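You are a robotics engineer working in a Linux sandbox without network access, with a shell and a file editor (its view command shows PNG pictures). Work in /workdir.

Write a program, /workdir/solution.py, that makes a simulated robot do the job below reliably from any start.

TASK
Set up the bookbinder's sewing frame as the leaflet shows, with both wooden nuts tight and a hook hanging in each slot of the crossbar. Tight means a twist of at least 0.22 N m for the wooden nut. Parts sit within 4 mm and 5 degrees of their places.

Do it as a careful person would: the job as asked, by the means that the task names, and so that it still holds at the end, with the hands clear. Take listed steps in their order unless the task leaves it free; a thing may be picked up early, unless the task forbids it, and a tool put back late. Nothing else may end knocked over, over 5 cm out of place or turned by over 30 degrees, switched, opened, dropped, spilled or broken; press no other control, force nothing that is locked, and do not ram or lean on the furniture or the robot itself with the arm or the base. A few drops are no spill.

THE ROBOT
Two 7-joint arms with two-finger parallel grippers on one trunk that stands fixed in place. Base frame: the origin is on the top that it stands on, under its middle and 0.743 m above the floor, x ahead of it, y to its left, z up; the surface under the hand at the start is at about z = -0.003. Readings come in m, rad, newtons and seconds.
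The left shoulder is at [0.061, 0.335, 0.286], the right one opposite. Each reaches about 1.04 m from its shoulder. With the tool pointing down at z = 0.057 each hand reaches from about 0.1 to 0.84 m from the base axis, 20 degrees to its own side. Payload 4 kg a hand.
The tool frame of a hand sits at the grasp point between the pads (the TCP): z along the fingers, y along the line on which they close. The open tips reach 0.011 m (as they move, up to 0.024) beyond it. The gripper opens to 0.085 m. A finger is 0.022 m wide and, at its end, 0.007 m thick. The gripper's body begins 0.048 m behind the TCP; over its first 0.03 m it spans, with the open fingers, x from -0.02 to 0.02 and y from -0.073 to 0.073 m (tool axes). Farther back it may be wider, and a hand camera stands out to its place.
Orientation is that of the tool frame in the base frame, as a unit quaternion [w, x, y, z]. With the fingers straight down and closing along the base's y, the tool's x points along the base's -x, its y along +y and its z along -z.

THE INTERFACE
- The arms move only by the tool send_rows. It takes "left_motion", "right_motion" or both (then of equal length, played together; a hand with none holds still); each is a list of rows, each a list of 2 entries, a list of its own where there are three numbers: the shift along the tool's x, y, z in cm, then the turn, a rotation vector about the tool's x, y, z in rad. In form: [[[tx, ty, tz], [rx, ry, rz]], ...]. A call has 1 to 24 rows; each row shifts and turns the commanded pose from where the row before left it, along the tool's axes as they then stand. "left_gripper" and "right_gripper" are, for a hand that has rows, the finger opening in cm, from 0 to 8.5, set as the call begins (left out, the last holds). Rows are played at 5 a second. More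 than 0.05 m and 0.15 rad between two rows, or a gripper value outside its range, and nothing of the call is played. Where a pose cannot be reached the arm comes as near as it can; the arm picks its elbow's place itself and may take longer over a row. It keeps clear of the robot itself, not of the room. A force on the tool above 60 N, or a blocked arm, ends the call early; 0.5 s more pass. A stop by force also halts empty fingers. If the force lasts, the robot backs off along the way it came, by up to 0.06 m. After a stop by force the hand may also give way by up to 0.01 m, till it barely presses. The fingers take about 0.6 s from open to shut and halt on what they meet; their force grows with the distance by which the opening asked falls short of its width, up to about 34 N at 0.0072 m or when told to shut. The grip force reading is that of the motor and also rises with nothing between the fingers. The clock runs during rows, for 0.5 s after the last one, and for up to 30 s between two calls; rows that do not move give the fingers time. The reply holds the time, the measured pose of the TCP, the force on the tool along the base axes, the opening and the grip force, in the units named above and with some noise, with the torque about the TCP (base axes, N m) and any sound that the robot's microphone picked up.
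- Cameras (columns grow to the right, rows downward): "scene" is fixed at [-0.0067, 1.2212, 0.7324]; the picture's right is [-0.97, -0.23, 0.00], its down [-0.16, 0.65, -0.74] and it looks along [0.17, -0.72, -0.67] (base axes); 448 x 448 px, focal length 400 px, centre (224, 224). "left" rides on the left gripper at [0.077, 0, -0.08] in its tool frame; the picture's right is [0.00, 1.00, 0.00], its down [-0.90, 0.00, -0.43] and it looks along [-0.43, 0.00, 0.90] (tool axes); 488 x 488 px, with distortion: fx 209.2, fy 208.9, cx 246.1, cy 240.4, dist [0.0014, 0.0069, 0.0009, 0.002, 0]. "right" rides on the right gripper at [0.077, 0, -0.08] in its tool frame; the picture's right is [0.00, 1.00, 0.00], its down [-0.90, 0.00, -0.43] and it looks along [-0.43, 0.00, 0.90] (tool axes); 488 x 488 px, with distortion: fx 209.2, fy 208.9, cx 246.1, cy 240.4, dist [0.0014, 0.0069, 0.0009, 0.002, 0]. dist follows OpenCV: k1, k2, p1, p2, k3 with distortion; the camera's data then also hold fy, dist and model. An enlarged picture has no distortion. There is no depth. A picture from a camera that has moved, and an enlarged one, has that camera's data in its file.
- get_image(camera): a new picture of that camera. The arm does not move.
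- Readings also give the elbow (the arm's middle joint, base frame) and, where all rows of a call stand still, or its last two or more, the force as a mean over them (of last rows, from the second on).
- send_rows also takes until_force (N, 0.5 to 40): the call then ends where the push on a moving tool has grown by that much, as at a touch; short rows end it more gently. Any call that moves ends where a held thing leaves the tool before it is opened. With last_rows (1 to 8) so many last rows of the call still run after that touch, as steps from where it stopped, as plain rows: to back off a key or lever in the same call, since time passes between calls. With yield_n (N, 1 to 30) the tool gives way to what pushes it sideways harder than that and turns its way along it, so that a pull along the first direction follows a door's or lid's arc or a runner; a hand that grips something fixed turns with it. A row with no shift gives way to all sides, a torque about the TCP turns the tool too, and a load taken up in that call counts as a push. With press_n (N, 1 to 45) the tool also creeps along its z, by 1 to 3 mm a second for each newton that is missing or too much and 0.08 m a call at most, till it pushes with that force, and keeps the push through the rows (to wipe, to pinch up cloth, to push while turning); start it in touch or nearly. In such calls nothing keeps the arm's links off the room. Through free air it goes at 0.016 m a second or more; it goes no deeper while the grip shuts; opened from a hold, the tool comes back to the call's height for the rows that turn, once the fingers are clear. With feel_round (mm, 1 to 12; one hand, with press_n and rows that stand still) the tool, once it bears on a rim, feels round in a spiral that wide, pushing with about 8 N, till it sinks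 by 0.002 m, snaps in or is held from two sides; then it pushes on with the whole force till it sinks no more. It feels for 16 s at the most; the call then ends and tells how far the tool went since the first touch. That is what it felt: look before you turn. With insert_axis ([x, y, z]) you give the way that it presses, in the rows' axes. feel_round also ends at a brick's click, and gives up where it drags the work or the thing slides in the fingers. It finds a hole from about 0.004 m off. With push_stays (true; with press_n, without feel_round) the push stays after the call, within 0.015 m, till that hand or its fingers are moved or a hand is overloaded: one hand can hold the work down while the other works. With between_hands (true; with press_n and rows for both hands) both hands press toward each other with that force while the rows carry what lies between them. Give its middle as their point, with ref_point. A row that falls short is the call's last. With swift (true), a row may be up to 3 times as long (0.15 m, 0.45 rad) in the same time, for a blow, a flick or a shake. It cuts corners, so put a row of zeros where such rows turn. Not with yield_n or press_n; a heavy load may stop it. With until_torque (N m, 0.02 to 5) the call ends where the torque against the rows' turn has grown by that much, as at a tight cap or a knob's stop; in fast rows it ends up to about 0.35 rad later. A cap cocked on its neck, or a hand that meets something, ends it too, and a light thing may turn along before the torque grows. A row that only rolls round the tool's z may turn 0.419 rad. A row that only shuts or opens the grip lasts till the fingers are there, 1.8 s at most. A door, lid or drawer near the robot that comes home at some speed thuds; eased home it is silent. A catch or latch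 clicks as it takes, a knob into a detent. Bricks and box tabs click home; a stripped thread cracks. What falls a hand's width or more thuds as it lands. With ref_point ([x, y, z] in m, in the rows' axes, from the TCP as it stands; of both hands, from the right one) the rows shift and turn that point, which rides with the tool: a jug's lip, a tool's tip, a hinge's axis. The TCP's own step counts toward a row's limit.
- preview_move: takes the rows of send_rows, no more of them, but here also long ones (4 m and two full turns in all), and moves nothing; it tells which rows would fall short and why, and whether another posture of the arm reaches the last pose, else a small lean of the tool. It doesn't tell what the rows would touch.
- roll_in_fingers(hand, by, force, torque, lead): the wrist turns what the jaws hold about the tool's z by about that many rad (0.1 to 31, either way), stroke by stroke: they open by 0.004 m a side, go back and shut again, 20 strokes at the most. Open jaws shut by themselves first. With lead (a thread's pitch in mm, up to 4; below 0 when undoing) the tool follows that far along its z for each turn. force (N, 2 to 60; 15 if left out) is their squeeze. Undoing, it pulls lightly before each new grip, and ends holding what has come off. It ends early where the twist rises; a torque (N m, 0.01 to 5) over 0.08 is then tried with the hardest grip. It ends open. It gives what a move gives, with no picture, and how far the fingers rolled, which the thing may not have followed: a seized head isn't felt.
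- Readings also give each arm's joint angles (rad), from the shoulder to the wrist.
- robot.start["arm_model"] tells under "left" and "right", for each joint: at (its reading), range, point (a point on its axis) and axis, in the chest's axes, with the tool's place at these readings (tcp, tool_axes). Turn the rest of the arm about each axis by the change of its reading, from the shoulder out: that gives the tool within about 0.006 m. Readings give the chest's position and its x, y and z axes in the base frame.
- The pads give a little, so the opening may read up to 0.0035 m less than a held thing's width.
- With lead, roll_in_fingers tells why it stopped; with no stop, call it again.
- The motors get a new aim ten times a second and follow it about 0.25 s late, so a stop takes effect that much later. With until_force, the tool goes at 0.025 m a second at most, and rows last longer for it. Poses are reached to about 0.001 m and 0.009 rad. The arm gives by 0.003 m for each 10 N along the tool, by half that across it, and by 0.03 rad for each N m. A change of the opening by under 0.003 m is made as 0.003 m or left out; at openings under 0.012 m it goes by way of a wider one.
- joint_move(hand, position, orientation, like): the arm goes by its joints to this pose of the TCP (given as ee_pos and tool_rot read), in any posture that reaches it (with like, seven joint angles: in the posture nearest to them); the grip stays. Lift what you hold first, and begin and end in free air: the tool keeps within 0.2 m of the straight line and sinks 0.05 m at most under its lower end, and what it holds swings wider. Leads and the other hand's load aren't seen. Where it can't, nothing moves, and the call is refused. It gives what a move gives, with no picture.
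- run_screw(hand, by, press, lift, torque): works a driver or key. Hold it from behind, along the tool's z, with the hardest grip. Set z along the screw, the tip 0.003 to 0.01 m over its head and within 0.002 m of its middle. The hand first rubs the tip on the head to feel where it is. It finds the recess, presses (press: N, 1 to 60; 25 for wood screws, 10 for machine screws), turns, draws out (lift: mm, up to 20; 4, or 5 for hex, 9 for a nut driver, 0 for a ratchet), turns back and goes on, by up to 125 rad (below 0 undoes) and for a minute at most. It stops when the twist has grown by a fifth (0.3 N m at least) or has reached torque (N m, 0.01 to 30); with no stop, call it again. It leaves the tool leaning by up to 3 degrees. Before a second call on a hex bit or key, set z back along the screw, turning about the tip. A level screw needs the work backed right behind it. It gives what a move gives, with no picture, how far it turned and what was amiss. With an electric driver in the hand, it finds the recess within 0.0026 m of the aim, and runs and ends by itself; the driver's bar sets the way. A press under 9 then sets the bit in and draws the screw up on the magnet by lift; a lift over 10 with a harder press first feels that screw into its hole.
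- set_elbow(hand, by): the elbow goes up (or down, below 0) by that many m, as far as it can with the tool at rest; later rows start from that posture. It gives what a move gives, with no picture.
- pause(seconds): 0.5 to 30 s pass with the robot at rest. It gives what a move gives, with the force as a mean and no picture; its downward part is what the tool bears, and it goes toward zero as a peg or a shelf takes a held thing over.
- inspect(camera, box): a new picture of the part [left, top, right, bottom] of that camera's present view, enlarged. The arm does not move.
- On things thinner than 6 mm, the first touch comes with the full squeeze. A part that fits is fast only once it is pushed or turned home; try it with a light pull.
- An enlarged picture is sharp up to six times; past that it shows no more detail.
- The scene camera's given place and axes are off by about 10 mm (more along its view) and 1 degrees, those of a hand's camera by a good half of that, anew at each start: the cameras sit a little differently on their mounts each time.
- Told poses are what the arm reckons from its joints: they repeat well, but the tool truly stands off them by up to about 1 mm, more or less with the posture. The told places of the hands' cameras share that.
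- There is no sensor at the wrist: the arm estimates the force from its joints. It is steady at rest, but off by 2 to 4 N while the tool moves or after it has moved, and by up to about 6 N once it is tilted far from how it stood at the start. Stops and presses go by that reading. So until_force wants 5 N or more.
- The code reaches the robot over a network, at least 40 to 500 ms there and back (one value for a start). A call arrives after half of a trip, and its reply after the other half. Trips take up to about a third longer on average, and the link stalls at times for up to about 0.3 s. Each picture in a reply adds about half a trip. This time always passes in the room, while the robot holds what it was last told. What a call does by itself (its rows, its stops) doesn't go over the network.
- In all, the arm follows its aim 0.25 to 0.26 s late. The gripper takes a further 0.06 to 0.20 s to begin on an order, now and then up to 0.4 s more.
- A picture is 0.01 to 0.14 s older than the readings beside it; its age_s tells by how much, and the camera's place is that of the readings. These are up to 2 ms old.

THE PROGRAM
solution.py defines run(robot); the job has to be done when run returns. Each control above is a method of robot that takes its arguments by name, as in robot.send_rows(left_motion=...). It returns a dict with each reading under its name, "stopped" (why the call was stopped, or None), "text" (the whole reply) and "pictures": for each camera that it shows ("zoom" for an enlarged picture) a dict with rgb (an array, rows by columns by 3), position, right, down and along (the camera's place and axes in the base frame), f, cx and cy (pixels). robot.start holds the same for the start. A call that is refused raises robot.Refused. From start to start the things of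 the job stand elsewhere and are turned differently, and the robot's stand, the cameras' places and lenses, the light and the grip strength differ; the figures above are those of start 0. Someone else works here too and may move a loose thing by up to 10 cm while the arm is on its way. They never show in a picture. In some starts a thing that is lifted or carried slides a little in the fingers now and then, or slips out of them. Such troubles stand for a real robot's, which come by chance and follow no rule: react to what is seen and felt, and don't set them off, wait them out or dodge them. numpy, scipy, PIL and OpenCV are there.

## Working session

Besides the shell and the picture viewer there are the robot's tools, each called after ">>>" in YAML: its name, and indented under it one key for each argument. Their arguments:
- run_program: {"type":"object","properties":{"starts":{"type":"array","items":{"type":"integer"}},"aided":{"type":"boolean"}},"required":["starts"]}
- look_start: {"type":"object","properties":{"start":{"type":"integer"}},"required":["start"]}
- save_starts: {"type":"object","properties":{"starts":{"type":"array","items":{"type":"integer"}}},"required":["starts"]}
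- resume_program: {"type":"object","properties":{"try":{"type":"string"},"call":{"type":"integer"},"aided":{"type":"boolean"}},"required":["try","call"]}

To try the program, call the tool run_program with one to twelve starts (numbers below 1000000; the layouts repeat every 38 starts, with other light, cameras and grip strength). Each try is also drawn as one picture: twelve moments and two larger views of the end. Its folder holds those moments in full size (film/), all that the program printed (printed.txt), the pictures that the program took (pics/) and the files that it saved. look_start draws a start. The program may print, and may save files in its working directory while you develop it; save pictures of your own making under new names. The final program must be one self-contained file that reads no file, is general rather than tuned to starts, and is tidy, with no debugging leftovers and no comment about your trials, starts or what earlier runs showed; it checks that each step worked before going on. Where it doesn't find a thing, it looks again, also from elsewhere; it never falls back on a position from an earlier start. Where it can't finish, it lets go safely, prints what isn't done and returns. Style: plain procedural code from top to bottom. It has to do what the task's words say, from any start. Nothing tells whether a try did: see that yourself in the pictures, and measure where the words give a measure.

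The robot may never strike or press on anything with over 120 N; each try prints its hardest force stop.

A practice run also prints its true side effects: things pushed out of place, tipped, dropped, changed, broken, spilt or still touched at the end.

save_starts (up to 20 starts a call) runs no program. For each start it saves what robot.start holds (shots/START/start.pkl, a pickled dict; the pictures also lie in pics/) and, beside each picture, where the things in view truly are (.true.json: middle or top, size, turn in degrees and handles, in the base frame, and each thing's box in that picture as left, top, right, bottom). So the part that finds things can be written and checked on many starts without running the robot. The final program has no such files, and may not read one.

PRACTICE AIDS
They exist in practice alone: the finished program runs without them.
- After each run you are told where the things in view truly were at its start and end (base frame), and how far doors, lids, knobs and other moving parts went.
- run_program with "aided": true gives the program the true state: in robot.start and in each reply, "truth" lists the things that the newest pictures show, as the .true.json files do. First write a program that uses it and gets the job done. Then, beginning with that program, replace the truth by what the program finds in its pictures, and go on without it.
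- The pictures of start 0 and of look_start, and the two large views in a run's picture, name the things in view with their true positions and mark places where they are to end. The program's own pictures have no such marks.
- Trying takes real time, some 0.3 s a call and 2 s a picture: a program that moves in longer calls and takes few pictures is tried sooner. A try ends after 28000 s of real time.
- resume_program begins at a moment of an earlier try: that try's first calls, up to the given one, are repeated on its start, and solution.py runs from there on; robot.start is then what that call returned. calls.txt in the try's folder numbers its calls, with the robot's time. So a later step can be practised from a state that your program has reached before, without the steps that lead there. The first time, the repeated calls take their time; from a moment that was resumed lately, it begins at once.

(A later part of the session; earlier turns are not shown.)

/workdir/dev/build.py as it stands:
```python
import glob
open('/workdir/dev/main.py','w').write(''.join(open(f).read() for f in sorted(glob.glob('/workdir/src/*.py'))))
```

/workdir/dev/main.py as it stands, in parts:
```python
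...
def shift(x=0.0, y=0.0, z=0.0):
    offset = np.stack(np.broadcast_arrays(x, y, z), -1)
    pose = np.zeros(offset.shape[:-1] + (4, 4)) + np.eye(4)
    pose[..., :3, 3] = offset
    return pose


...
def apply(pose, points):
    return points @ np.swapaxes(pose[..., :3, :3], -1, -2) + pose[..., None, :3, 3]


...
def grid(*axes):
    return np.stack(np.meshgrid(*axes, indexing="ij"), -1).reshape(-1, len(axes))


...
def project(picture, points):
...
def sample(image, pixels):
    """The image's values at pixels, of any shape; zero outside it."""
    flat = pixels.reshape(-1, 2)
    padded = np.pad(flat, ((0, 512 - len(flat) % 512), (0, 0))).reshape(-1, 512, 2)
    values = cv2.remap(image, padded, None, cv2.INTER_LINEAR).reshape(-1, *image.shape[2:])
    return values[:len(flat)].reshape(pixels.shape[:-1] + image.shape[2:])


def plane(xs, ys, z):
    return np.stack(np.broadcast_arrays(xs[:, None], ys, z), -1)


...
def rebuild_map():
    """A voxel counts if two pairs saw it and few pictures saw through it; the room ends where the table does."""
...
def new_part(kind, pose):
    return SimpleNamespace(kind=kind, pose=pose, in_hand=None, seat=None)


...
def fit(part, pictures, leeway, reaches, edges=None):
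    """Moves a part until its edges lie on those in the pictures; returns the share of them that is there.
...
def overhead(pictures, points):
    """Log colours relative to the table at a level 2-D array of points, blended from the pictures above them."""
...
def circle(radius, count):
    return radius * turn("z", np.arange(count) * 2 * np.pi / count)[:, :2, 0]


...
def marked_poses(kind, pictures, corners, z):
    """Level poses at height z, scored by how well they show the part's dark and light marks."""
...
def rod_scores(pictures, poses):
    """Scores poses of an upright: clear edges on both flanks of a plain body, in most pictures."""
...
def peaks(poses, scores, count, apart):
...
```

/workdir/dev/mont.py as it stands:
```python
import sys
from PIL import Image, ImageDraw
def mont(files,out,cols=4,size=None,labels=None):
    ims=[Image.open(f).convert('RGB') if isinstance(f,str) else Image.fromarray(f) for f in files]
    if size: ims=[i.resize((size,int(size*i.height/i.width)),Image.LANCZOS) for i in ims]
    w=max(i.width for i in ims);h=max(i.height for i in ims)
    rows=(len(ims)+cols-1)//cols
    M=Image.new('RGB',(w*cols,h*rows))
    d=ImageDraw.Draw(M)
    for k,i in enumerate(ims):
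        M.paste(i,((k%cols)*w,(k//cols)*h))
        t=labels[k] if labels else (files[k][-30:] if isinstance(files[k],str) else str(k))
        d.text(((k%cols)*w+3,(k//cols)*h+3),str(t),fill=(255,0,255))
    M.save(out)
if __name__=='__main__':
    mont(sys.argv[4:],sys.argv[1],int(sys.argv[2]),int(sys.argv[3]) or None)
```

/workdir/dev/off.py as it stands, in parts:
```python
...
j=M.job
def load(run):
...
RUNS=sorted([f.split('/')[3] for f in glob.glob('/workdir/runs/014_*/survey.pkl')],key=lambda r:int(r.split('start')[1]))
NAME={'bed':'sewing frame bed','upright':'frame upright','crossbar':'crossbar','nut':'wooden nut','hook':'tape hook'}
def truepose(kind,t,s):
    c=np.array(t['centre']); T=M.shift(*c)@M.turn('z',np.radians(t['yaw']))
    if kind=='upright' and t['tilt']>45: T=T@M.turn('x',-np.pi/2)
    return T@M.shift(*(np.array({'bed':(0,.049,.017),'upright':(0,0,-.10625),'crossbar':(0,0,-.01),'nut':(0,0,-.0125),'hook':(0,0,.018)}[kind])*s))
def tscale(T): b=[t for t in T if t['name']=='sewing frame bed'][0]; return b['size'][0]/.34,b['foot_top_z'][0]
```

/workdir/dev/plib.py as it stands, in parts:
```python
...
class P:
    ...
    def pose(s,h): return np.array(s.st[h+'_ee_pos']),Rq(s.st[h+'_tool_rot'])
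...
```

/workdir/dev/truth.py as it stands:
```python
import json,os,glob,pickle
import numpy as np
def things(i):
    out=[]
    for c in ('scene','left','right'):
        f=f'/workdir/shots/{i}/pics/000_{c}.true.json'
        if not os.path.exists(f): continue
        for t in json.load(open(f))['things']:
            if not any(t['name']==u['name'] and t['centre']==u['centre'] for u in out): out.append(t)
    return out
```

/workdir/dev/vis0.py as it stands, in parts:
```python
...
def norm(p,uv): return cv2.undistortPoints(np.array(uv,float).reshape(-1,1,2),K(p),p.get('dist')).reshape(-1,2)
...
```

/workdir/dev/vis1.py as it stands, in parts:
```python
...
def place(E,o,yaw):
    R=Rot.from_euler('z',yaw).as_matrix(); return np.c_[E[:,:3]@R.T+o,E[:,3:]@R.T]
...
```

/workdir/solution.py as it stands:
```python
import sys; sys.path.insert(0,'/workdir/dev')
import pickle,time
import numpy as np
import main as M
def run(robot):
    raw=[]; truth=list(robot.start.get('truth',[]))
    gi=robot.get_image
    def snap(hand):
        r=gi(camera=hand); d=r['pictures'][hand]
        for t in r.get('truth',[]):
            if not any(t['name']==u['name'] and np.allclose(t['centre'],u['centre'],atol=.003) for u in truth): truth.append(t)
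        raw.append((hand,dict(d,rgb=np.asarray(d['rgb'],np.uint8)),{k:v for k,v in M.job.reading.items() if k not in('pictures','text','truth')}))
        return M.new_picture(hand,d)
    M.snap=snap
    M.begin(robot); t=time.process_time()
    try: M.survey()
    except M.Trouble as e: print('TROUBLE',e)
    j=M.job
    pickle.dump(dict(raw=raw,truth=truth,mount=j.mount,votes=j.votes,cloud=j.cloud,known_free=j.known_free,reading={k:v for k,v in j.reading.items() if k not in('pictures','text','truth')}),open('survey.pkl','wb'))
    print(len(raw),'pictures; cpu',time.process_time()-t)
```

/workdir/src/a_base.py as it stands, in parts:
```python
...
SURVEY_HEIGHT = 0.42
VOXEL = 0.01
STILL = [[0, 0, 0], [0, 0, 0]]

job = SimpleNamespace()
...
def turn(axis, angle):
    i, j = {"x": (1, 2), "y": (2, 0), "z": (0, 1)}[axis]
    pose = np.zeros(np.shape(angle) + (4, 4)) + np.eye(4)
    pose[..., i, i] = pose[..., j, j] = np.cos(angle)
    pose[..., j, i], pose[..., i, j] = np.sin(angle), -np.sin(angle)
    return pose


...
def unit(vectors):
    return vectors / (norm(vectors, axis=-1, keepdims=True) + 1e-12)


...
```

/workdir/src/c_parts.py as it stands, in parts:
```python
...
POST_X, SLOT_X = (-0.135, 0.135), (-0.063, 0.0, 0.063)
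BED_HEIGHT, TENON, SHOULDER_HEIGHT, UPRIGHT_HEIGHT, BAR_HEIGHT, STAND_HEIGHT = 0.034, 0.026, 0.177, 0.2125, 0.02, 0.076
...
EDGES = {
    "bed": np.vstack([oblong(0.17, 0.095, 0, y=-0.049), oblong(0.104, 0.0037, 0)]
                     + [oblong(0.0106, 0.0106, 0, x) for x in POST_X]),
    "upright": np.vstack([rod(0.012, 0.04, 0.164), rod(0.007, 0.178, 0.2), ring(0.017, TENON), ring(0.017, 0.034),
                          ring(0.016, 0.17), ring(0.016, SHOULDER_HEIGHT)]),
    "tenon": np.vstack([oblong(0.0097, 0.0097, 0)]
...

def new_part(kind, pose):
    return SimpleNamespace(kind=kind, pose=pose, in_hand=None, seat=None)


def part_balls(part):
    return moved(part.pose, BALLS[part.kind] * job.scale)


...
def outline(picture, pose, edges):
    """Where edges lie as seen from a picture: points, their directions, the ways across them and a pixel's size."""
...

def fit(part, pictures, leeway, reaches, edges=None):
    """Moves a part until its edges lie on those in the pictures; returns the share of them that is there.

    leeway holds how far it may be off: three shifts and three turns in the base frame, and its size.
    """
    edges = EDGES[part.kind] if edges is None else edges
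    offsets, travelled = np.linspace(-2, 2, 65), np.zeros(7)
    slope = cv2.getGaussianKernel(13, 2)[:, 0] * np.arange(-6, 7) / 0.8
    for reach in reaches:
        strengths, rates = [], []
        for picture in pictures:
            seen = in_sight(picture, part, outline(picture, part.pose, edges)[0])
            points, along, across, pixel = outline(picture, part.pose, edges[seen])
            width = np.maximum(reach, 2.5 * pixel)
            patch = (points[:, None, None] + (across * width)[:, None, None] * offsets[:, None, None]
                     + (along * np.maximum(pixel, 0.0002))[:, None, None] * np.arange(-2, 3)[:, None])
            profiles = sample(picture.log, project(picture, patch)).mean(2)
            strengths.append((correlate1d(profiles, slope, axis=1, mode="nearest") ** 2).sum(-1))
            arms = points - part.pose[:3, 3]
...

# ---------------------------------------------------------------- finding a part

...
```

View /tmp/m.png

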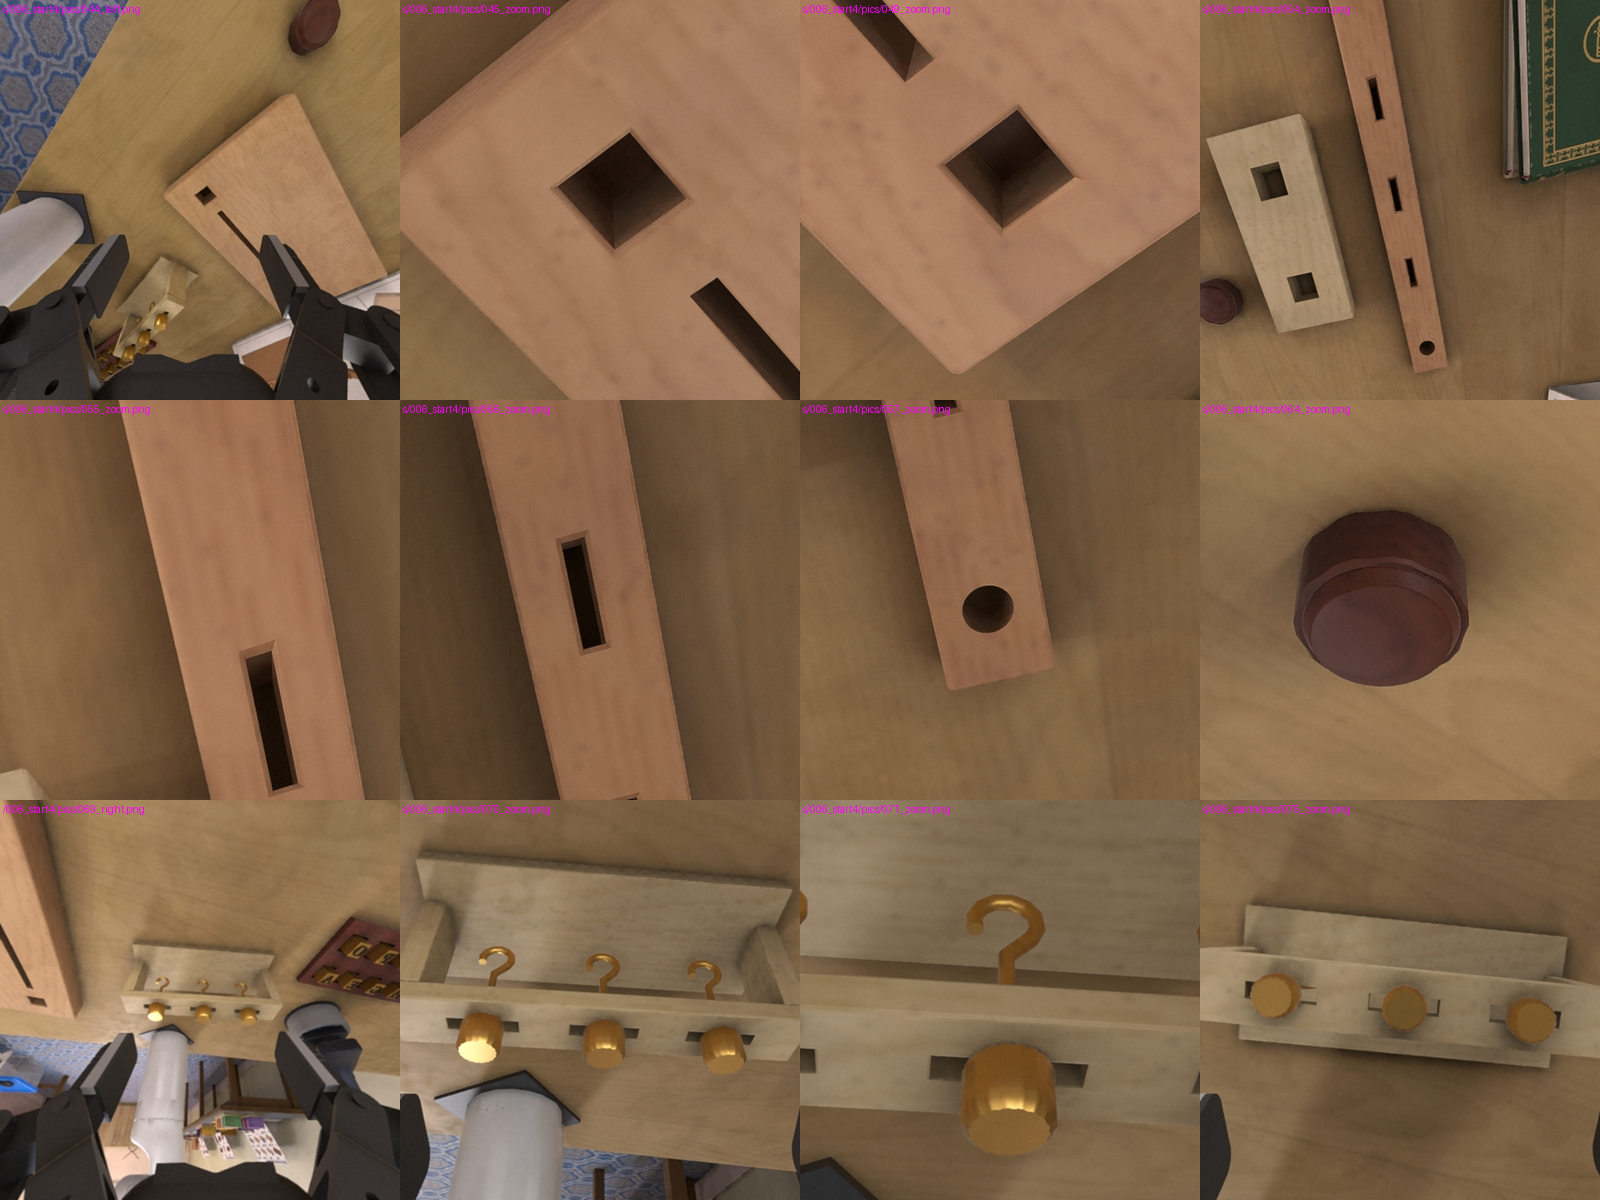

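```bash
cd /workdir; cat > dev/t3.py <<'E'
from off import *
import copy
rows=[]
for r in RUNS[int(sys.argv[1])::2]:
    T=load(r); s,tab=tscale(T)
    h=j.cloud[:,2]; j.table=tab; est=h[np.abs(h)<.025].mean(); M.rebuild_map()
    print(r,'table',tab,'cloud',round(est,4))
    G=j.ground.data; corners=(G.min(0),G.max(0)); out=[]; flat=M.cKDTree(j.cloud[:,:2])
    for kind,z,n in (('nut',0,12),('hook',.076,12),('upright',0,16)):
        j.scale=s; t=time.time()
        if kind=='upright':
            xy=M.grid(*[np.arange(a,b,.004) for a,b in zip(*corners)]); xy=xy[j.ground.query(xy)[0]<.05]; poses=M.shift(*xy.T,j.table); sc=M.rod_scores(j.pictures,poses)
        else: poses,sc=M.marked_poses(kind,j.pictures,corners,j.table+z*j.scale)
        tr=[truepose(kind,t,s) for t in T if t['name']==NAME[kind]]
        for rank,(P,v) in enumerate(M.peaks(poses,sc,n,.025)):
            pics=sorted(j.pictures,key=lambda p:np.linalg.norm(p.pose[:2,3]-P[:2,3])); pics=[p for p in pics if M.sample(p.free,M.project(p,P[None,:3,3]))[0]][:8]
            part=M.new_part(kind,P)
            sup=M.fit(part,pics,np.array([.005,.005,.002,0,0,0,0]),(.006,.003))
            q=min(tr,key=lambda q:np.linalg.norm(P[:2,3]-q[:2,3])); e=np.linalg.norm(part.pose[:3,3]-q[:3,3])*1000
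            pts=M.apply(part.pose,s*np.array({'nut':[[x,y,.025] for x,y in M.circle(.008,5)],'hook':[[x,y,.016] for x,y in M.circle(.004,5)],'upright':[[0,0,z] for z in np.linspace(.05,.15,5)]}[kind]))
            cols=np.array([M.overhead([p],pts[None])[0] for p in pics]) if pics else np.zeros((1,5,3))
            col=np.median(cols.reshape(-1,3),0); spread=np.median(np.linalg.norm(cols.reshape(-1,3)-col,axis=1))
            near=j.cloud[flat.query_ball_point(part.pose[:2,3],.02),2]-j.table
            ringg=(j.ground.query(part.pose[:2,3]+M.circle(.045,12))[0]<.015).mean()
            rows.append((r[4:],kind,rank,v,sup,e,*col,spread,len(near),np.percentile(near,90) if len(near) else -1,ringg,*P[:2,3]))
pickle.dump(rows,open(f'/tmp/rows{sys.argv[1]}.pkl','wb'))
E
python dev/build.py; (python dev/t3.py 0 > /tmp/o0 &  sleep 2; python dev/t3.py 1 > /tmp/o1; wait); cat /tmp/o0 /tmp/o1
python - <<'E'
import pickle,numpy as np
R=pickle.load(open('/tmp/rows0.pkl','rb'))+pickle.load(open('/tmp/rows1.pkl','rb'))
for kind in('nut','hook','upright'):
    t=np.array([r[2:] for r in R if r[1]==kind and r[5]<8]); print(kind,len(t)); 
    np.set_printoptions(precision=2,suppress=True,linewidth=200)
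    print(' rank score sup err R G B spread n h90 ring x y'); print(np.percentile(t,[0,10,50,90,100],axis=0))
    f=[r for r in R if r[1]==kind and r[5]>=8]; f.sort(key=lambda r:-r[4])
    for r in f[:10]: print(r[0],np.array(r[2:]))
E
```

```text
014_start2 table -0.004 cloud 0.0004
014_start4 table -0.004 cloud 0.0013
014_start7 table -0.003 cloud -0.0003
014_start13 table -0.005 cloud -0.0007
014_start17 table -0.008 cloud -0.0036
014_start26 table -0.01 cloud -0.0033
014_start3 table -0.007 cloud -0.0016
014_start5 table -0.009 cloud -0.0033
014_start8 table -0.002 cloud 0.0009
014_start14 table -0.002 cloud 0.0021
014_start24 table -0.009 cloud -0.0031
014_start36 table -0.002 cloud 0.0009
nut 24
 rank score sup err R G B spread n h90 ring x y
[[ 0.    0.07  0.64  0.4  -0.82 -1.05 -0.96  0.06 21.    0.01  1.    0.11  0.13]
 [ 0.    0.34  0.72  1.24 -0.63 -0.88 -0.84  0.07 35.3   0.02  1.    0.16  0.25]
 [ 0.5   0.47  0.77  1.87 -0.56 -0.76 -0.65  0.1  42.    0.02  1.    0.46  0.6 ]
 [ 2.    0.59  0.82  3.72 -0.38 -0.63 -0.47  0.19 52.7   0.03  1.    0.73  0.76]
 [ 4.    0.7   0.83  4.71 -0.36 -0.57 -0.44  0.21 57.    0.03  1.    0.77  0.83]]
start14 [  2.     0.31   0.71 605.13  -0.83  -0.92  -1.26   0.14   0.    -1.     0.     1.1    0.94]
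start7 [  2.     0.39   0.71 485.83  -0.66  -0.78  -0.94   0.12  21.     0.02   0.67   0.4    1.17]
start26 [  4.     0.26   0.65 567.36  -0.76  -0.86  -1.14   0.14  24.     0.04   0.25   0.5    1.1 ]
start26 [  3.     0.35   0.64 635.24  -0.8   -0.9   -1.13   0.23  22.     0.04   0.17   0.5    1.17]
start3 [  5.     0.12   0.63 918.55  -1.31  -1.23  -0.95   0.17   1.     0.01   0.42   0.11  -0.37]
start7 [ 10.     0.11   0.61 568.15  -0.65  -0.66  -0.76   0.27   0.    -1.     0.17   0.34   1.3 ]
start26 [  2.     0.39   0.6  690.57  -0.86  -0.9   -1.19   0.27  30.     0.05   0.     0.5    1.24]
start7 [  5.     0.34   0.58 541.56  -0.62  -0.75  -0.87   0.19  18.     0.03   0.58   0.41   1.24]
start4 [   9.      0.05    0.58 1017.99   -0.77   -0.67   -0.56    0.19    3.      0.01    0.58    0.12   -0.37]
start3 [  4.     0.14   0.58 298.5   -0.16  -0.31  -0.43   0.16 209.     0.18   1.     0.5    0.71]
hook 36
 rank score sup err R G B spread n h90 ring x y
[[  0.     0.25   0.58   0.64  -0.37  -0.58  -1.13   0.06  28.     0.08   0.58   0.12  -0.45]
 [  0.     0.35   0.65   1.05  -0.13  -0.28  -0.69   0.07  49.     0.08   0.79   0.14  -0.37]
 [  1.     0.42   0.77   2.32   0.05   0.02  -0.35   0.21  82.     0.09   1.     0.22   0.09]
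 [  2.     0.48   0.88   4.     0.28   0.3   -0.01   0.38 106.5    0.09   1.     0.29   0.19]
 [  4.     0.55   0.98   5.39   0.41   0.34   0.1    0.51 117.     0.1    1.     0.35   0.26]]
start14 [  5.     0.23   0.74 912.    -0.51  -0.57  -0.9    0.19   1.     0.     0.42   0.93   0.75]
start7 [  4.     0.16   0.72 787.62  -0.56  -0.29  -0.44   0.12  39.     0.05   0.42   0.55   0.71]
start14 [  4.     0.24   0.71 568.61  -0.58  -1.04  -1.48   0.52   0.    -1.     0.    -0.11  -0.39]
start17 [ 11.     0.1    0.66 706.81  -0.69  -0.68  -0.6    0.33   0.    -1.     0.     0.64  -1.09]
start7 [ 11.     0.11   0.65 597.61  -0.13  -0.08  -0.02   0.13  71.     0.12   0.42   0.57  -0.51]
start3 [  3.     0.27   0.6  943.71  -0.95  -0.8   -0.78   0.31  12.     0.01   0.83   0.96   0.79]
start24 [  6.     0.07   0.56 689.99  -1.07  -0.6   -0.64   0.36  29.     0.05   0.5    0.91   0.41]
start5 [ 10.     0.09   0.55 773.82  -0.85  -0.52  -0.52   0.28   0.    -1.     0.     0.92   0.46]
start13 [  9.     0.13   0.55 782.79  -0.41  -0.19  -0.34   0.27  22.     0.06   0.     0.64   0.34]
start17 [  5.     0.16   0.55 380.94  -0.88  -0.89  -0.79   0.19  70.     0.07   0.58   0.57  -0.76]
upright 28
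 rank score sup err R G B spread n h90 ring x y
[[  0.     0.06   0.56   0.46  -0.26  -0.34  -0.49   0.    55.     0.04   0.83   0.02   0.15]
 [  0.     0.09   0.69   0.63  -0.16  -0.3   -0.41   0.06 138.3    0.16   0.89   0.23   0.33]
 [  1.     0.15   0.83   1.48   0.    -0.03  -0.21   0.11 204.5    0.2    1.     0.52   0.7 ]
 [  5.     0.19   0.89   3.15   0.23   0.16   0.09   0.17 237.2    0.21   1.     0.74   0.78]
 [  9.     0.22   0.9    6.8    0.33   0.31   0.28   0.28 259.     0.21   1.     0.81   0.83]]
start3 [  3.     0.12   0.61   8.08  -0.16  -0.29  -0.42   0.08 207.     0.2    0.83   0.57   0.78]
start26 [  14.      0.07    0.54 1011.24   -0.47   -0.38   -0.22    0.41    3.      0.01    0.33    0.86    1.25]
start4 [  9.     0.07   0.54  12.25   0.17   0.08  -0.14   0.09 251.     0.19   0.92   0.55   0.73]
start14 [  4.     0.11   0.53  11.47   0.01  -0.    -0.2    0.08 240.     0.2    1.     0.6    0.77]
start24 [ 5.    0.08  0.53  8.92  0.    0.    0.    0.   65.    0.04  0.92  0.8   0.59]
start26 [  5.     0.09   0.52 985.15  -0.36  -0.23  -0.02   0.33   1.    -0.01   0.42   0.87   1.22]
start26 [ 11.     0.08   0.52 882.69  -0.36  -0.23  -0.02   0.42  12.    -0.01   0.5    0.8    1.12]
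start7 [  5.     0.12   0.52 923.9    0.     0.     0.     0.     7.    -0.01   0.67   0.76   1.26]
start7 [  3.     0.13   0.51 990.24   0.     0.     0.     0.     0.    -1.     0.17   0.8    1.32]
start7 [  4.     0.12   0.5  876.6    0.     0.     0.     0.23  26.     0.01   0.92   0.76   1.18]
```

```bash
cd /workdir; for f in 044_left 045_zoom 053_left 054_zoom 055_zoom 057_zoom; do cat runs/006_start4/pics/$f.json; echo; done; grep -n "inspect" -B3 runs/006_start4/solution.py | head -40; sed -n 1,80p dev/plib.py
```

```text
{"position": [0.2945, 0.5129, 0.2578], "right": [0.9973, 0.0724, 0.0022], "down": [0.0645, -0.9009, 0.4293], "along": [0.0331, -0.428, -0.9031], "f": 209.2, "cx": 246.1, "cy": 240.4, "fy": 208.9, "dist": [0.0014, 0.0069, 0.0009, 0.002, 0], "model": "radial", "age_s": 0.018}
{"position": [0.2946, 0.5128, 0.2579], "right": [0.9974, 0.0722, 0.0021], "down": [0.0643, -0.901, 0.4291], "along": [0.0329, -0.4278, -0.9032], "f": 1253.4, "cx": 243.2, "cy": 243.7, "age_s": 0.038}
{"position": [0.7612, 0.5435, 0.3303], "right": [0.5997, -0.8001, 0.0019], "down": [-0.7234, -0.5412, 0.4284], "along": [-0.3418, -0.2584, -0.9036], "f": 209.2, "cx": 246.1, "cy": 240.4, "fy": 208.9, "dist": [0.0014, 0.0069, 0.0009, 0.002, 0], "model": "radial", "age_s": 0.049}
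{"position": [0.7612, 0.5436, 0.3302], "right": [0.5998, -0.8001, 0.0019], "down": [-0.7234, -0.5412, 0.4285], "along": [-0.3418, -0.2585, -0.9036], "f": 389.5, "cx": 222.5, "cy": 444.8, "age_s": 0.049}
{"position": [0.7612, 0.5436, 0.3302], "right": [0.5998, -0.8001, 0.0019], "down": [-0.7234, -0.5413, 0.4286], "along": [-0.3419, -0.2585, -0.9035], "f": 1255.9, "cx": 356.6, "cy": 1436.9, "age_s": 0.039}
{"position": [0.7612, 0.5435, 0.3302], "right": [0.5998, -0.8001, 0.0018], "down": [-0.7234, -0.5412, 0.4286], "along": [-0.3419, -0.2585, -0.9035], "f": 1253.4, "cx": 53.6, "cy": 320.7, "age_s": 0.043}
import numpy as np, os, sys, time, pickle
from scipy.spatial.transform import Rotation as Rot
np.set_printoptions(precision=4,suppress=True,linewidth=160)
def Rq(q): return Rot.from_quat([q[1],q[2],q[3],q[0]]).as_matrix()
def down(yaw,tilt=0,roll=0):
    return Rot.from_euler('z',yaw).as_matrix()@np.diag([-1.,1,-1])@Rot.from_euler('YX',[tilt,roll]).as_matrix()
class P:
    def __init__(s,robot): s.r=robot; s.st=robot.start; s.truth=robot.start.get('truth'); s.n=0
    def pose(s,h): return np.array(s.st[h+'_ee_pos']),Rq(s.st[h+'_tool_rot'])
    def up(s,r):
        if 'left_ee_pos' in r: s.st=r
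        if r.get('truth'): s.truth=r['truth']
        return r
    def rep(s,h,tag=''):
        r=s.st
        extra=[l for l in r['text'].split('\n') if not l.startswith(('left_','right_','chest','time'))]
        print(tag,'t',r['time'],'p',r[h+'_ee_pos'],'q',r[h+'_tool_rot'],'F',r[h+'_force'],'M',r[h+'_moment'],'w',r[h+'_grip_width'],'ff',r[h+'_finger_force'],'J',r[h+'_joint angles'],r['stopped'],extra)
    def go(s,h,p,R=None,step=0.04,grip=None,tag='',quiet=False,still=0,**kw):
        p=np.array(p,float);p0,R0=s.pose(h)
        if R is None: R=R0
        rv=Rot.from_matrix(R0.T@R).as_rotvec()
        n=max(1,int(np.ceil(max(np.linalg.norm(p-p0)/step,np.linalg.norm(rv)/0.14))))
        rows=[];Rc=R0
        for i in range(n):
            rows.append([list(Rc.T@(p-p0)/n*100),list(rv/n)]);Rc=Rc@Rot.from_rotvec(rv/n).as_matrix()
        rows+=[[[0,0,0],[0,0,0]]]*still
        if grip is not None: kw[h+'_gripper']=grip*100
        for i in range(0,len(rows),24):
            s.up(s.r.send_rows(**{h+'_motion':rows[i:i+24]},**kw))
            if s.st['stopped']: break
        p1,R1=s.pose(h)
        if not quiet: s.rep(h,tag+' err %s %s'%((p1-p)*1000,Rot.from_matrix(R1@R.T).as_rotvec()))
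        return s.st
    def grip(s,h,w,n=5):
        s.up(s.r.send_rows(**{h+'_motion':[[[0,0,0],[0,0,0]]]*n,h+'_gripper':w*100})); s.rep(h,'grip')
    def img(s,c): return s.up(s.r.get_image(camera=c))['pictures'][c]
    def zoom(s,c,pt,half):
        if c=='scene':
            k=s.r.start['pictures']['scene']; d=np.array(pt)-k['position']; v=np.array([d@k['right'],d@k['down'],d@k['along']]); N=448
        else:
            k=s.r.start['pictures'][c]; p,R=s.pose(c); d=R.T@(np.array(pt)-p)-[0.077,0,-0.08]
            v=np.array([d[1],d@[-.9018,0,-.4322],d@[-.4322,0,.9018]]); N=488
        u=k['f']*v[:2]/v[2]+[k['cx'],k['cy']]; r=max(k['f']*half/v[2],N/12)
        u=np.clip(u,r,N-r)
        return s.up(s.r.inspect(camera=c,box=[float(u[0]-r),float(u[1]-r),float(u[0]+r),float(u[1]+r)]))['pictures']['zoom']
    def look(s,h,target,dist,yaw,tilt=0,roll=0,**kw):
        R=down(yaw,tilt,roll); a=R@[-.4322,0,.9018]
        return s.go(h,np.array(target)-a*dist-R@[0.077,0,-0.08],R,**kw)
    def T(s,name): return [t for t in s.truth if t['name']==name]
    def show(s,*names):
        for t in s.truth:
            if t['name'] in names: print('   T',t['name'],t['centre'],t['yaw'],t['tilt'],t['foot_top_z'])
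def jm(b,h,p,R,like=None):
    q=Rot.from_matrix(R).as_quat(); kw={} if like is None else {'like':list(like)}
    b.up(b.r.joint_move(hand=h,position=list(map(float,p)),orientation=[q[3],q[0],q[1],q[2]],**kw)); p1,R1=b.pose(h)
    b.rep(h,'JM err %s %s'%((p1-p)*1000,Rot.from_matrix(R1@R.T).as_rotvec()))
def nat(h,p,yaw):
    sg=1 if h=='left' else -1; az=np.arctan2(p[1]-.333*sg,p[0]-.06); j7=(az-np.pi-yaw+np.pi)%(2*np.pi)-np.pi
    return [-az*sg,0.4,0,1.4,0,1.3,j7*sg]
def best_yaw(h,p,yaw,sym):
    return min((yaw+k*2*np.pi/sym for k in range(sym)),key=lambda y:abs(nat(h,p,y)[6]))
def jgo(b,h,p,yaw): jm(b,h,np.array(p,float),down(yaw),nat(h,p,yaw))
Z=[[0,0,0],[0,0,0]]
def rows(b,h,m,tag='',**kw):
    b.up(b.r.send_rows(**{h+'_motion':m},**kw)); b.rep(h,tag)
_rep=P.rep
def rep(s,h,tag=''):
    r=s.st
    extra=[l for l in r['text'].split('\n') if not l.startswith(('left_','right_','chest','time','left joints','right joints'))]
    print(tag,'t',r['time'],'p',r[h+'_ee_pos'],'F',r[h+'_force'],'M',r[h+'_moment'],'w',r[h+'_grip_width'],'ff',r[h+'_finger_force'],('J %s'%r[h+'_joint angles']) if tag.startswith('JM') else '',(r['stopped'] or '')[:60],[e[:150] for e in extra if not e.startswith('stopped')] or '')
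P.rep=rep
```

```bash
cd /workdir; python - <<'E'
import re
s=open('src/c_parts.py').read()
i=s.index('# ---------------------------------------------------------------- finding a part')
open('src/c_parts.py','w').write(s[:i].rstrip()+'\n')
E
cat > src/d_find.py <<'E'


# ---------------------------------------------------------------- finding a part

def overhead(points):
    """Log colours relative to the table at a level 2-D array of points, blended from the pictures above them."""
    ground = np.c_[job.ground.data, np.full(job.ground.n, job.table)]
    total, weights = 0, 1e-9
    for picture in job.pictures:
        pixels = project(picture, ground[norm(ground[:, :2] - picture.pose[:2, 3], axis=1) < 0.45])
        table = sample(picture.log, pixels)[sample(picture.free, pixels) > 0]
        if len(table):
            pixels = project(picture, points)
            weight = (sample(picture.free, pixels) * unit(picture.pose[:3, 3] - points)[..., 2] ** 12)[..., None]
            total, weights = total + (sample(picture.log, pixels) - np.median(table, 0)) * weight, weights + weight
    return total / weights


def relief(spots):
    """How high the map rises over the table at these spots."""
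    heights = np.append(job.cloud[:, 2] - job.table, -1)
    return heights[cKDTree(job.cloud[:, :2]).query(spots, 40, distance_upper_bound=0.016)[1]].max(-1)


def circle(radius, count):
    return radius * turn("z", np.arange(count) * 2 * np.pi / count)[:, :2, 0]


# Weights of red, green and blue; spots seen from above that are dark in that mix; spots that are light.
MARKS = {
    "bed": ([0.4, 0.4, 0.2], grid([-0.135, -0.085, -0.04, 0, 0.04, 0.085, 0.135], [0]),
            np.vstack([grid([-0.135, -0.08, 0, 0.08, 0.135], [-0.02, 0.02]), grid([-0.156, -0.115, 0.115, 0.156], [0])])),
    "crossbar": ([0.4, 0.4, 0.2], grid(POST_X + SLOT_X, [0]),
                 np.vstack([grid(SLOT_X, [-0.01, 0.01]), grid([-0.1, -0.032, 0.032, 0.1], [0])])),
    "nut": ([-0.6, 1.4, 0], np.vstack([[0, 0], circle(0.013, 8)]), circle(0.031, 16)),
    "hook": ([-0.5, -0.5, 1], np.vstack([[0, 0], circle(0.005, 4)]), circle(0.018, 10)),
}


def marked_spots(kind, axes, height):
    """Level poses on the table, scored by how well the part's dark and light marks show at that height."""
    mix, dark, light = MARKS[kind]
    image = (overhead(plane(*axes, job.table + height)) @ mix).astype(np.float32)
    smooth = cv2.GaussianBlur(image, (0, 0), 5 if kind == "nut" else 2.5)
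    pits = np.argwhere((smooth == cv2.erode(smooth, np.ones((5, 5)))) & (smooth < cv2.blur(image, (31, 31)) - 0.06))
    seeds = (pits[:, None] + grid([-1, 0, 1], [-1, 0, 1])).reshape(-1, 2).astype(np.float32)
    yaws = np.arange(0, 2 * np.pi, 0.012) if kind in ("bed", "crossbar") else np.zeros(1)
    scores = []
    for yaw in yaws:
        to_cells = turn("z", -yaw)[:2, :2] * job.scale / CELL
        dim, bright = (sample(image, (seeds[:, None] + np.float32((spots - dark[0]) @ to_cells))[..., ::-1])
                       for spots in (dark, light))
        scores.append(np.sort(bright, 1)[:, len(light) // 8] - dim.max(1))
    spots = [axes[0][0], axes[1][0]] + CELL * seeds
    return shift(*spots.T, job.table) @ turn("z", yaws[np.argmax(scores, 0)]) @ shift(-dark[0, 0] * job.scale), np.max(scores, 0)


def rod_scores(poses):
    """Scores poses of an upright: clear edges on both flanks of a plain body, in most pictures."""
    edges = np.array([[0, 0, z, 0, 0, 1, 0] for z in np.linspace(0.05, 0.155, 6)])
    total, count = np.zeros(len(poses)), np.zeros(len(poses))
    for picture in job.pictures:
        centres, _, across, pixel = outline(picture, poses, edges)
        seen = (sample(picture.free, project(picture, centres)) > 0).all(1)
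        offsets = 0.012 * job.scale * np.array([-1, -1, -0.3, 0.3, 1, 1]) + pixel[seen] * [-1.3, 1.3, 0, 0, -1.3, 1.3]
        colours = sample(picture.log, project(picture, centres[seen, :, None] + across[seen, :, None] * offsets[..., None]))
        left, right = (np.sort(norm(colours[:, :, k] - colours[:, :, k + 1], axis=-1), 1)[:, 1:4].mean(1) for k in (0, 4))
        mottle = norm(np.diff(colours[:, :, 2:4].mean(2), 2, axis=1), axis=-1).mean(1)
        total[seen] += np.sqrt(np.minimum(left, 0.3) * np.minimum(right, 0.3)) - 0.5 * mottle
        count += seen
    return 3 * total / (count + 2)


def rod_spots(axes, rest):
    """Level poses on the table, scored by how well an upright that rests there would match the pictures."""
    spots = grid(axes[0][::2], axes[1][::2])
    spots = spots[np.abs(relief(spots) - rest.top) < 0.9 * rest.top - 0.012]
    yaws = np.zeros(1) if stands(rest.pose) else np.arange(0, np.pi, 0.08)
    scores = [rod_scores(shift(*spots.T, job.table) @ turn("z", yaw) @ sized(rest.pose)) for yaw in yaws]
    return shift(*spots.T, job.table) @ turn("z", yaws[np.argmax(scores, 0)]), np.max(scores, 0)


def turns(count, span=2 * np.pi):
    return turn("z", np.arange(count) * span / count)


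def new_rest(pose, top, tries=turns(1), edges=()):
    """A way to rest: the pose over a spot on the table, the height, what the spot leaves open, more edges."""
    return SimpleNamespace(pose=pose, top=top, tries=tries, edges=edges)


LYING = turn("y", np.pi / 2)
RESTS = {
    "bed": [new_rest(shift(z=BED_HEIGHT), BED_HEIGHT, turns(2))],
    "crossbar": [new_rest(shift(), BAR_HEIGHT)],
    "upright": [new_rest(shift(), UPRIGHT_HEIGHT),
                new_rest(shift(-0.1, 0, 0.0165) @ LYING, 0.03,
                         (turns(2)[:, None] @ shift(np.arange(-0.02, 0.025, 0.01))).reshape(-1, 4, 4))],
    "nut": [new_rest(shift(), 0.022)],
    "hook": [new_rest(shift(z=STAND_HEIGHT), STAND_HEIGHT + 0.013, turns(8, np.pi), ["rail"])],
}


def peaks(poses, scores, count):
    chosen = []
    while len(chosen) < count and scores.max(initial=0) > 0:
        chosen.append((poses[scores.argmax()], scores.max()))
        scores = np.where(norm(poses[:, :2, 3] - chosen[-1][0][:2, 3], axis=1) < 0.025, 0, scores)
    return chosen


def best_fit(kind, poses, pictures, leeway, reaches, more_edges=()):
    """Fits a part from each of these poses; gives the best support and the part there."""
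    parts = [new_part(kind, pose) for pose in poses]
    supports = [fit(part, pictures, leeway, reaches, more_edges) for part in parts]
    return max(supports), parts[np.argmax(supports)]


def views_of(pose):
    """The map's nearest pictures that show this place."""
    pictures = [p for p in job.pictures if sample(p.free, project(p, pose[None, :3, 3]))[0]]
    return sorted(pictures, key=lambda picture: norm(picture.pose[:2, 3] - pose[:2, 3]))[:8]


def candidates(kind, count):
    """What may be parts of this kind in the map's pictures, with a merit for each; best first."""
    axes = [np.arange(low, high, CELL) for low, high in zip(job.ground.mins, job.ground.maxes)]
    found = []
    for rest in RESTS[kind]:
        spots, scores = rod_spots(axes, rest) if kind == "upright" else marked_spots(kind, axes, rest.top * job.scale)
        plausible = np.abs(relief(spots[:, :2, 3]) - rest.top * job.scale) < 0.02 + 0.15 * rest.top
        for spot, score in peaks(spots, scores * np.where(plausible, 1, 0.5), count):
            support, part = best_fit(kind, spot @ sized(rest.tries @ rest.pose), views_of(spot @ rest.pose),
                                     [0.005, 0.005, 0.002, 0, 0, 0.1, 0], (0.01, 0.006, 0.003), rest.edges)
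            found.append((support + min(score, 0.4), part))
    return sorted(found, key=lambda entry: -entry[0])


def find_bed():
    """Finds the bed, and with it the size of the kit and the height of the table."""
    found = []
    for size in np.arange(0.92, 1.09, 0.04):
        job.scale = size
        for _, bed in candidates("bed", 2):
            job.scale = size
            found.append((fit(bed, views_of(bed.pose), [0.005, 0.005, 0.005, 0, 0, 0.03, 0.03], (0.008, 0.004, 0.003)), job.scale, bed))
    support, job.scale, job.bed = max(found, key=lambda entry: entry[0])
    job.table = job.bed.pose[2, 3] - BED_HEIGHT * job.scale
    return support
E
python - <<'E'
s=open('/workdir/src/c_parts.py').read()
s=s.replace('''def new_part(kind, pose):''','''def sized(pose):
    """A pose that is given at the nominal size, at the size of this kit."""
    return pose * [1, 1, 1, 0] + shift(*np.moveaxis(pose[..., :3, 3] * job.scale, -1, 0)) * [0, 0, 0, 1]


def stands(pose):
    return pose[2, 2] > 0.7


def new_part(kind, pose):''')
s=s.replace('def fit(part, pictures, leeway, reaches, edges=None):','def fit(part, pictures, leeway, reaches, more_edges=()):')
s=s.replace('    edges = EDGES[part.kind] if edges is None else edges\n','    edges, leeway = np.vstack([EDGES[name] for name in (part.kind, *more_edges)]), np.array(leeway)\n')
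s=s.replace('        strengths, rates = [], []\n','        strengths, rates = [np.zeros((0, len(offsets)))], [np.zeros((0, 7))]\n')
open('/workdir/src/c_parts.py','w').write(s)
s=open('/workdir/src/a_base.py').read()
s=s.replace('VOXEL = 0.01\n','VOXEL, CELL = 0.01, 0.002\n')
open('/workdir/src/a_base.py','w').write(s)
E
cat > dev/t4.py <<'E'
from off import *
for r in RUNS[int(sys.argv[1])::2]:
    T=load(r); s,tab=tscale(T); t=time.time()
    sup=M.find_bed(); q=truepose('bed',[t for t in T if t['name']==NAME['bed']][0],s)
    out=['bed %.2f'%sup+' [%.0f %.0f %.0f]'%tuple((j.bed.pose-q)[:3,3]*1000)+' s%.3f tab %.1f (%.0fs)'%(j.scale/s,(j.table-tab)*1000,time.time()-t)]
    M.rebuild_map()
    for kind,n in (('crossbar',1),('nut',2),('hook',3),('upright',2)):
        t=time.time(); tr=[truepose(kind,t,s) for t in T if t['name']==NAME[kind]]; o=[]; seen=[]
        for m,p in M.candidates(kind,n+4):
            c=M.part_balls(p)[:,:3]
            if any(np.linalg.norm(c[:,None]-d,axis=-1).min()<.02 for d in seen): continue
            seen.append(c); q=min(tr,key=lambda q:np.linalg.norm(p.pose[:3,3]-q[:3,3])); e=(p.pose-q)[:3,3]*1000
            o.append('%.2f'%m+('L' if not M.stands(p.pose) else '')+('[%.0f %.0f %.0f]'%tuple(e) if np.linalg.norm(e)<25 else '(%.2f %.2f)'%tuple(p.pose[:2,3])))
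        out.append(kind+' '+' '.join(o[:n+1])+' (%.0fs)'%(time.time()-t))
    print(r[4:],'\n   '.join([' | '.join(out[:3]),' | '.join(out[3:])]),flush=True)
E
python dev/build.py; (python dev/t4.py 0 > /tmp/o0 2>&1 &  sleep 2; python dev/t4.py 1 > /tmp/o1 2>&1; wait); cat /tmp/o0 /tmp/o1
```

```text
Still running in the background as job /tmp/bash_jobs.1000/cb5ea25e56cd (pid 3299).
```

```bash
cat /tmp/o0 /tmp/o1
```

```text
start2 bed 1.00 [-0 -1 -1] s0.998 tab -0.4 (17s) | crossbar 1.40[0 -0 -2] 0.44(0.24 0.75) (3s) | nut 1.21[-0 -1 -1] 0.98[-1 -0 -2] 0.70(1.07 0.99) (2s)
   hook 1.23[-1 -0 -1] 1.15[-1 1 -4] 1.09[-1 0 -4] 0.62(0.08 -0.12) (5s) | upright 1.26[0 -0 1] 1.21[0 -0 -0] 1.07L(0.92 0.97) (64s)
start4 bed 0.99 [1 -1 -1] s1.000 tab -0.3 (15s) | crossbar 1.35[1 2 1] 0.39(0.72 0.18) (3s) | nut 1.18[0 1 -1] 1.16[-0 1 -1] 0.54(0.68 0.66) (2s)
   hook 1.16[1 -1 1] 1.08[2 -0 1] 1.04[-0 0 -4] 0.78(-0.11 -0.40) (5s) | upright 1.30[-1 0 1] 1.28[-1 0 1] 1.09L(0.99 0.89) (63s)
start7 bed 1.00 [-1 -0 -0] s1.001 tab 0.4 (22s) | crossbar 1.36[-1 -1 -0] 0.66(0.56 0.91) (4s) | nut 1.20[-1 -1 -4] 1.16[-0 -1 1] 1.11(0.41 1.17) (3s)
   hook 1.15[-0 1 -0] 1.11[-0 -1 2] 1.08[-0 -1 -0] 0.68(0.55 0.71) (6s) | upright 1.19L(0.43 1.11) 1.11[-0 -1 -0] 1.06[1 -1 0] (124s)
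start13 bed 1.00 [1 -1 -0] s0.994 tab 0.4 (17s) | crossbar 1.38[1 -0 -1] 0.53(0.50 0.54) (3s) | nut 1.18[1 -1 -2] 1.13[1 0 -2] 0.97(0.30 -1.13) (2s)
   hook 1.20[1 0 0] 1.20[0 -0 1] 1.18[1 -1 0] 0.67(0.64 0.34) (5s) | upright 1.16[-0 -0 -1] 0.98L(0.25 -0.80) 0.93L(0.30 -0.77) (91s)
start17 bed 0.99 [-0 1 -2] s0.998 tab -2.2 (15s) | crossbar 1.36[-0 -0 -1] 0.42(0.12 0.55) (3s) | nut 1.17[1 0 -2] 1.08[0 1 -3] 0.64(0.11 0.37) (2s)
   hook 1.24[-0 0 -4] 1.23[-0 0 -2] 1.17[-1 0 -2] 0.73(0.57 -0.77) (5s) | upright 1.24[1 0 -1] 1.19[0 1 0] 0.96L(0.30 -0.77) (105s)
start3 bed 0.97 [-1 -1 -1] s0.996 tab -0.7 (17s) | crossbar 1.38[0 -0 -1] 0.51(-0.07 -0.03) (3s) | nut 1.22[-0 -0 -1] 1.18[-1 -1 -2] 0.70(0.11 -0.37) (2s)
   hook 1.06[0 0 -3] 1.05[1 0 -3] 1.01[0 0 -4] 0.71(0.97 0.80) (4s) | upright 1.26[-1 -1 -0] 1.24[-1 -1 -0] 1.04L(0.93 0.97) (114s)
start5 bed 0.97 [0 0 -1] s0.999 tab -0.4 (17s) | crossbar 1.39[1 0 -2] 0.42(-0.09 0.48) (3s) | nut 1.11[1 1 -1] 0.81[1 1 -2] 0.66(1.04 1.00) (2s)
   hook 1.10[2 1 -1] 1.04[2 1 -1] 1.04[1 0 -1] 0.67(0.54 0.23) (5s) | upright 1.29[1 0 0] 1.25[1 -0 0] 1.16L(0.77 1.12) (84s)
start8 bed 0.97 [1 -1 -0] s0.999 tab -1.1 (15s) | crossbar 1.37[0 -1 -1] 0.55(0.42 0.94) (3s) | nut 1.13[-0 -0 -0] 1.10[2 -1 -3] 0.95(0.53 1.19) (2s)
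   hook 1.21[1 0 -2] 1.20[0 -0 -3] 1.18[-0 0 -4] 0.66(0.64 0.36) (5s) | upright 1.28[1 -1 -1] 1.27[1 0 -1] 0.98L(0.42 1.10) (88s)
start14 bed 0.99 [-0 -1 -0] s0.999 tab -0.0 (15s) | crossbar 1.38[0 -0 -1] 0.55(1.00 0.24) (3s) | nut 1.18[0 -0 -2] 1.16[1 -1 -3] 0.84(1.10 0.93) (2s)
   hook 1.22[-2 0 -2] 1.16[-2 0 -3] 1.16[-1 1 -2] 0.73(-0.11 -0.38) (4s) | upright 1.27[2 -1 -1] 1.18[0 -1 -1] 1.03L(0.77 1.06) (75s)
start24 bed 1.00 [0 0 -2] s0.997 tab -2.0 (15s) | crossbar 1.38[0 0 -3] 0.54(0.48 1.04) (2s) | nut 1.19[1 -0 -5] 1.15[0 1 -5] 0.64(-0.25 -0.45) (1s)
   hook 1.12[-1 1 -3] 1.12[-1 -0 -0] 1.09[-1 0 -2] 0.66(0.85 0.49) (4s) | upright 1.25[1 -0 -1] 1.04[2 0 -2] 0.98L(0.85 0.98) (86s)
```

```bash
cd /workdir; sleep 100; tail -n2 /tmp/o0 /tmp/o1; cat > /tmp/a.py <<'E'
import sys; sys.path.insert(0,'/workdir/dev')
from off import *
T=load('014_start13'); j.scale,j.table=tscale(T); M.rebuild_map(); s=j.scale
t=[t for t in T if t['name']==NAME['upright'] and t['tilt']>45][0]; print(t); P=truepose('upright',t,s); print(P)
print('rod',M.rod_scores(P[None]), 'relief',M.relief(M.apply(P,np.array([[0,0,z] for z in np.arange(0,.22,.02)]))[:,:2]))
pics=M.views_of(P@M.shift(z=.1)); ims=[]
for p in pics:
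    u=M.project(p,M.apply(P,np.array([[0,0,.1]])))[0]; im=np.pad(p.rgb,((100,100),(100,100),(0,0))); x,y=(u+100).astype(int); ims.append(im[y-70:y+70,x-70:x+70])
mont(ims,'/tmp/m.png',4,350)
part=M.new_part('upright',P); print(M.fit(part,pics,[0.005, 0.005, 0.002, 0, 0, 0.1, 0], (0.01, 0.006, 0.003)),(part.pose-P)[:3,3])
E
python /tmp/a.py
```

```text
==> /tmp/o0 <==
start26 bed 0.93 [0 -0 2] s0.996 tab 1.8 (14s) | crossbar 1.37[-1 -1 -0] 0.55(0.32 0.85) (3s) | nut 1.16[-1 -1 0] 1.14[-0 -1 1] 0.99(0.50 1.16) (2s)
   hook 1.09[-1 -0 -0] 1.07[-0 1 0] 1.03[-0 -1 1] 0.68(0.54 -0.47) (5s) | upright 1.22[-1 -1 -1] 1.15[-1 0 0] 1.08L(0.18 1.04) (87s)

==> /tmp/o1 <==
start36 bed 0.97 [-0 1 -1] s0.997 tab -1.1 (16s) | crossbar 1.34[-1 1 -1] 0.50(1.01 0.11) (3s) | nut 1.18[0 1 -0] 1.17[-1 1 -1] 0.61(0.12 -0.36) (2s)
   hook 1.19[-0 2 -4] 1.19[0 1 -3] 1.17[1 1 -3] 0.53(0.03 -0.16) (5s) | upright 1.30[0 1 1] 1.00L(0.05 -0.21) 0.97[0 0 1] (62s)
{'name': 'frame upright', 'centre': [0.086, 0.213, 0.011], 'size': [0.033, 0.033, 0.208], 'yaw': 90.0, 'tilt': 90, 'foot_top_z': [-0.01, 0.032]}
[[ 0.     -0.     -1.      0.1904]
 [ 1.      0.      0.      0.213 ]
 [ 0.     -1.      0.      0.011 ]
 [ 0.      0.      0.      1.    ]]
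rod [0.3624] relief [0.045 0.045 0.035 0.035 0.035 0.035 0.035 0.035 0.035 0.035 0.035]
0.6514575411913816 [ 0.002  -0.001  -0.0017]
```

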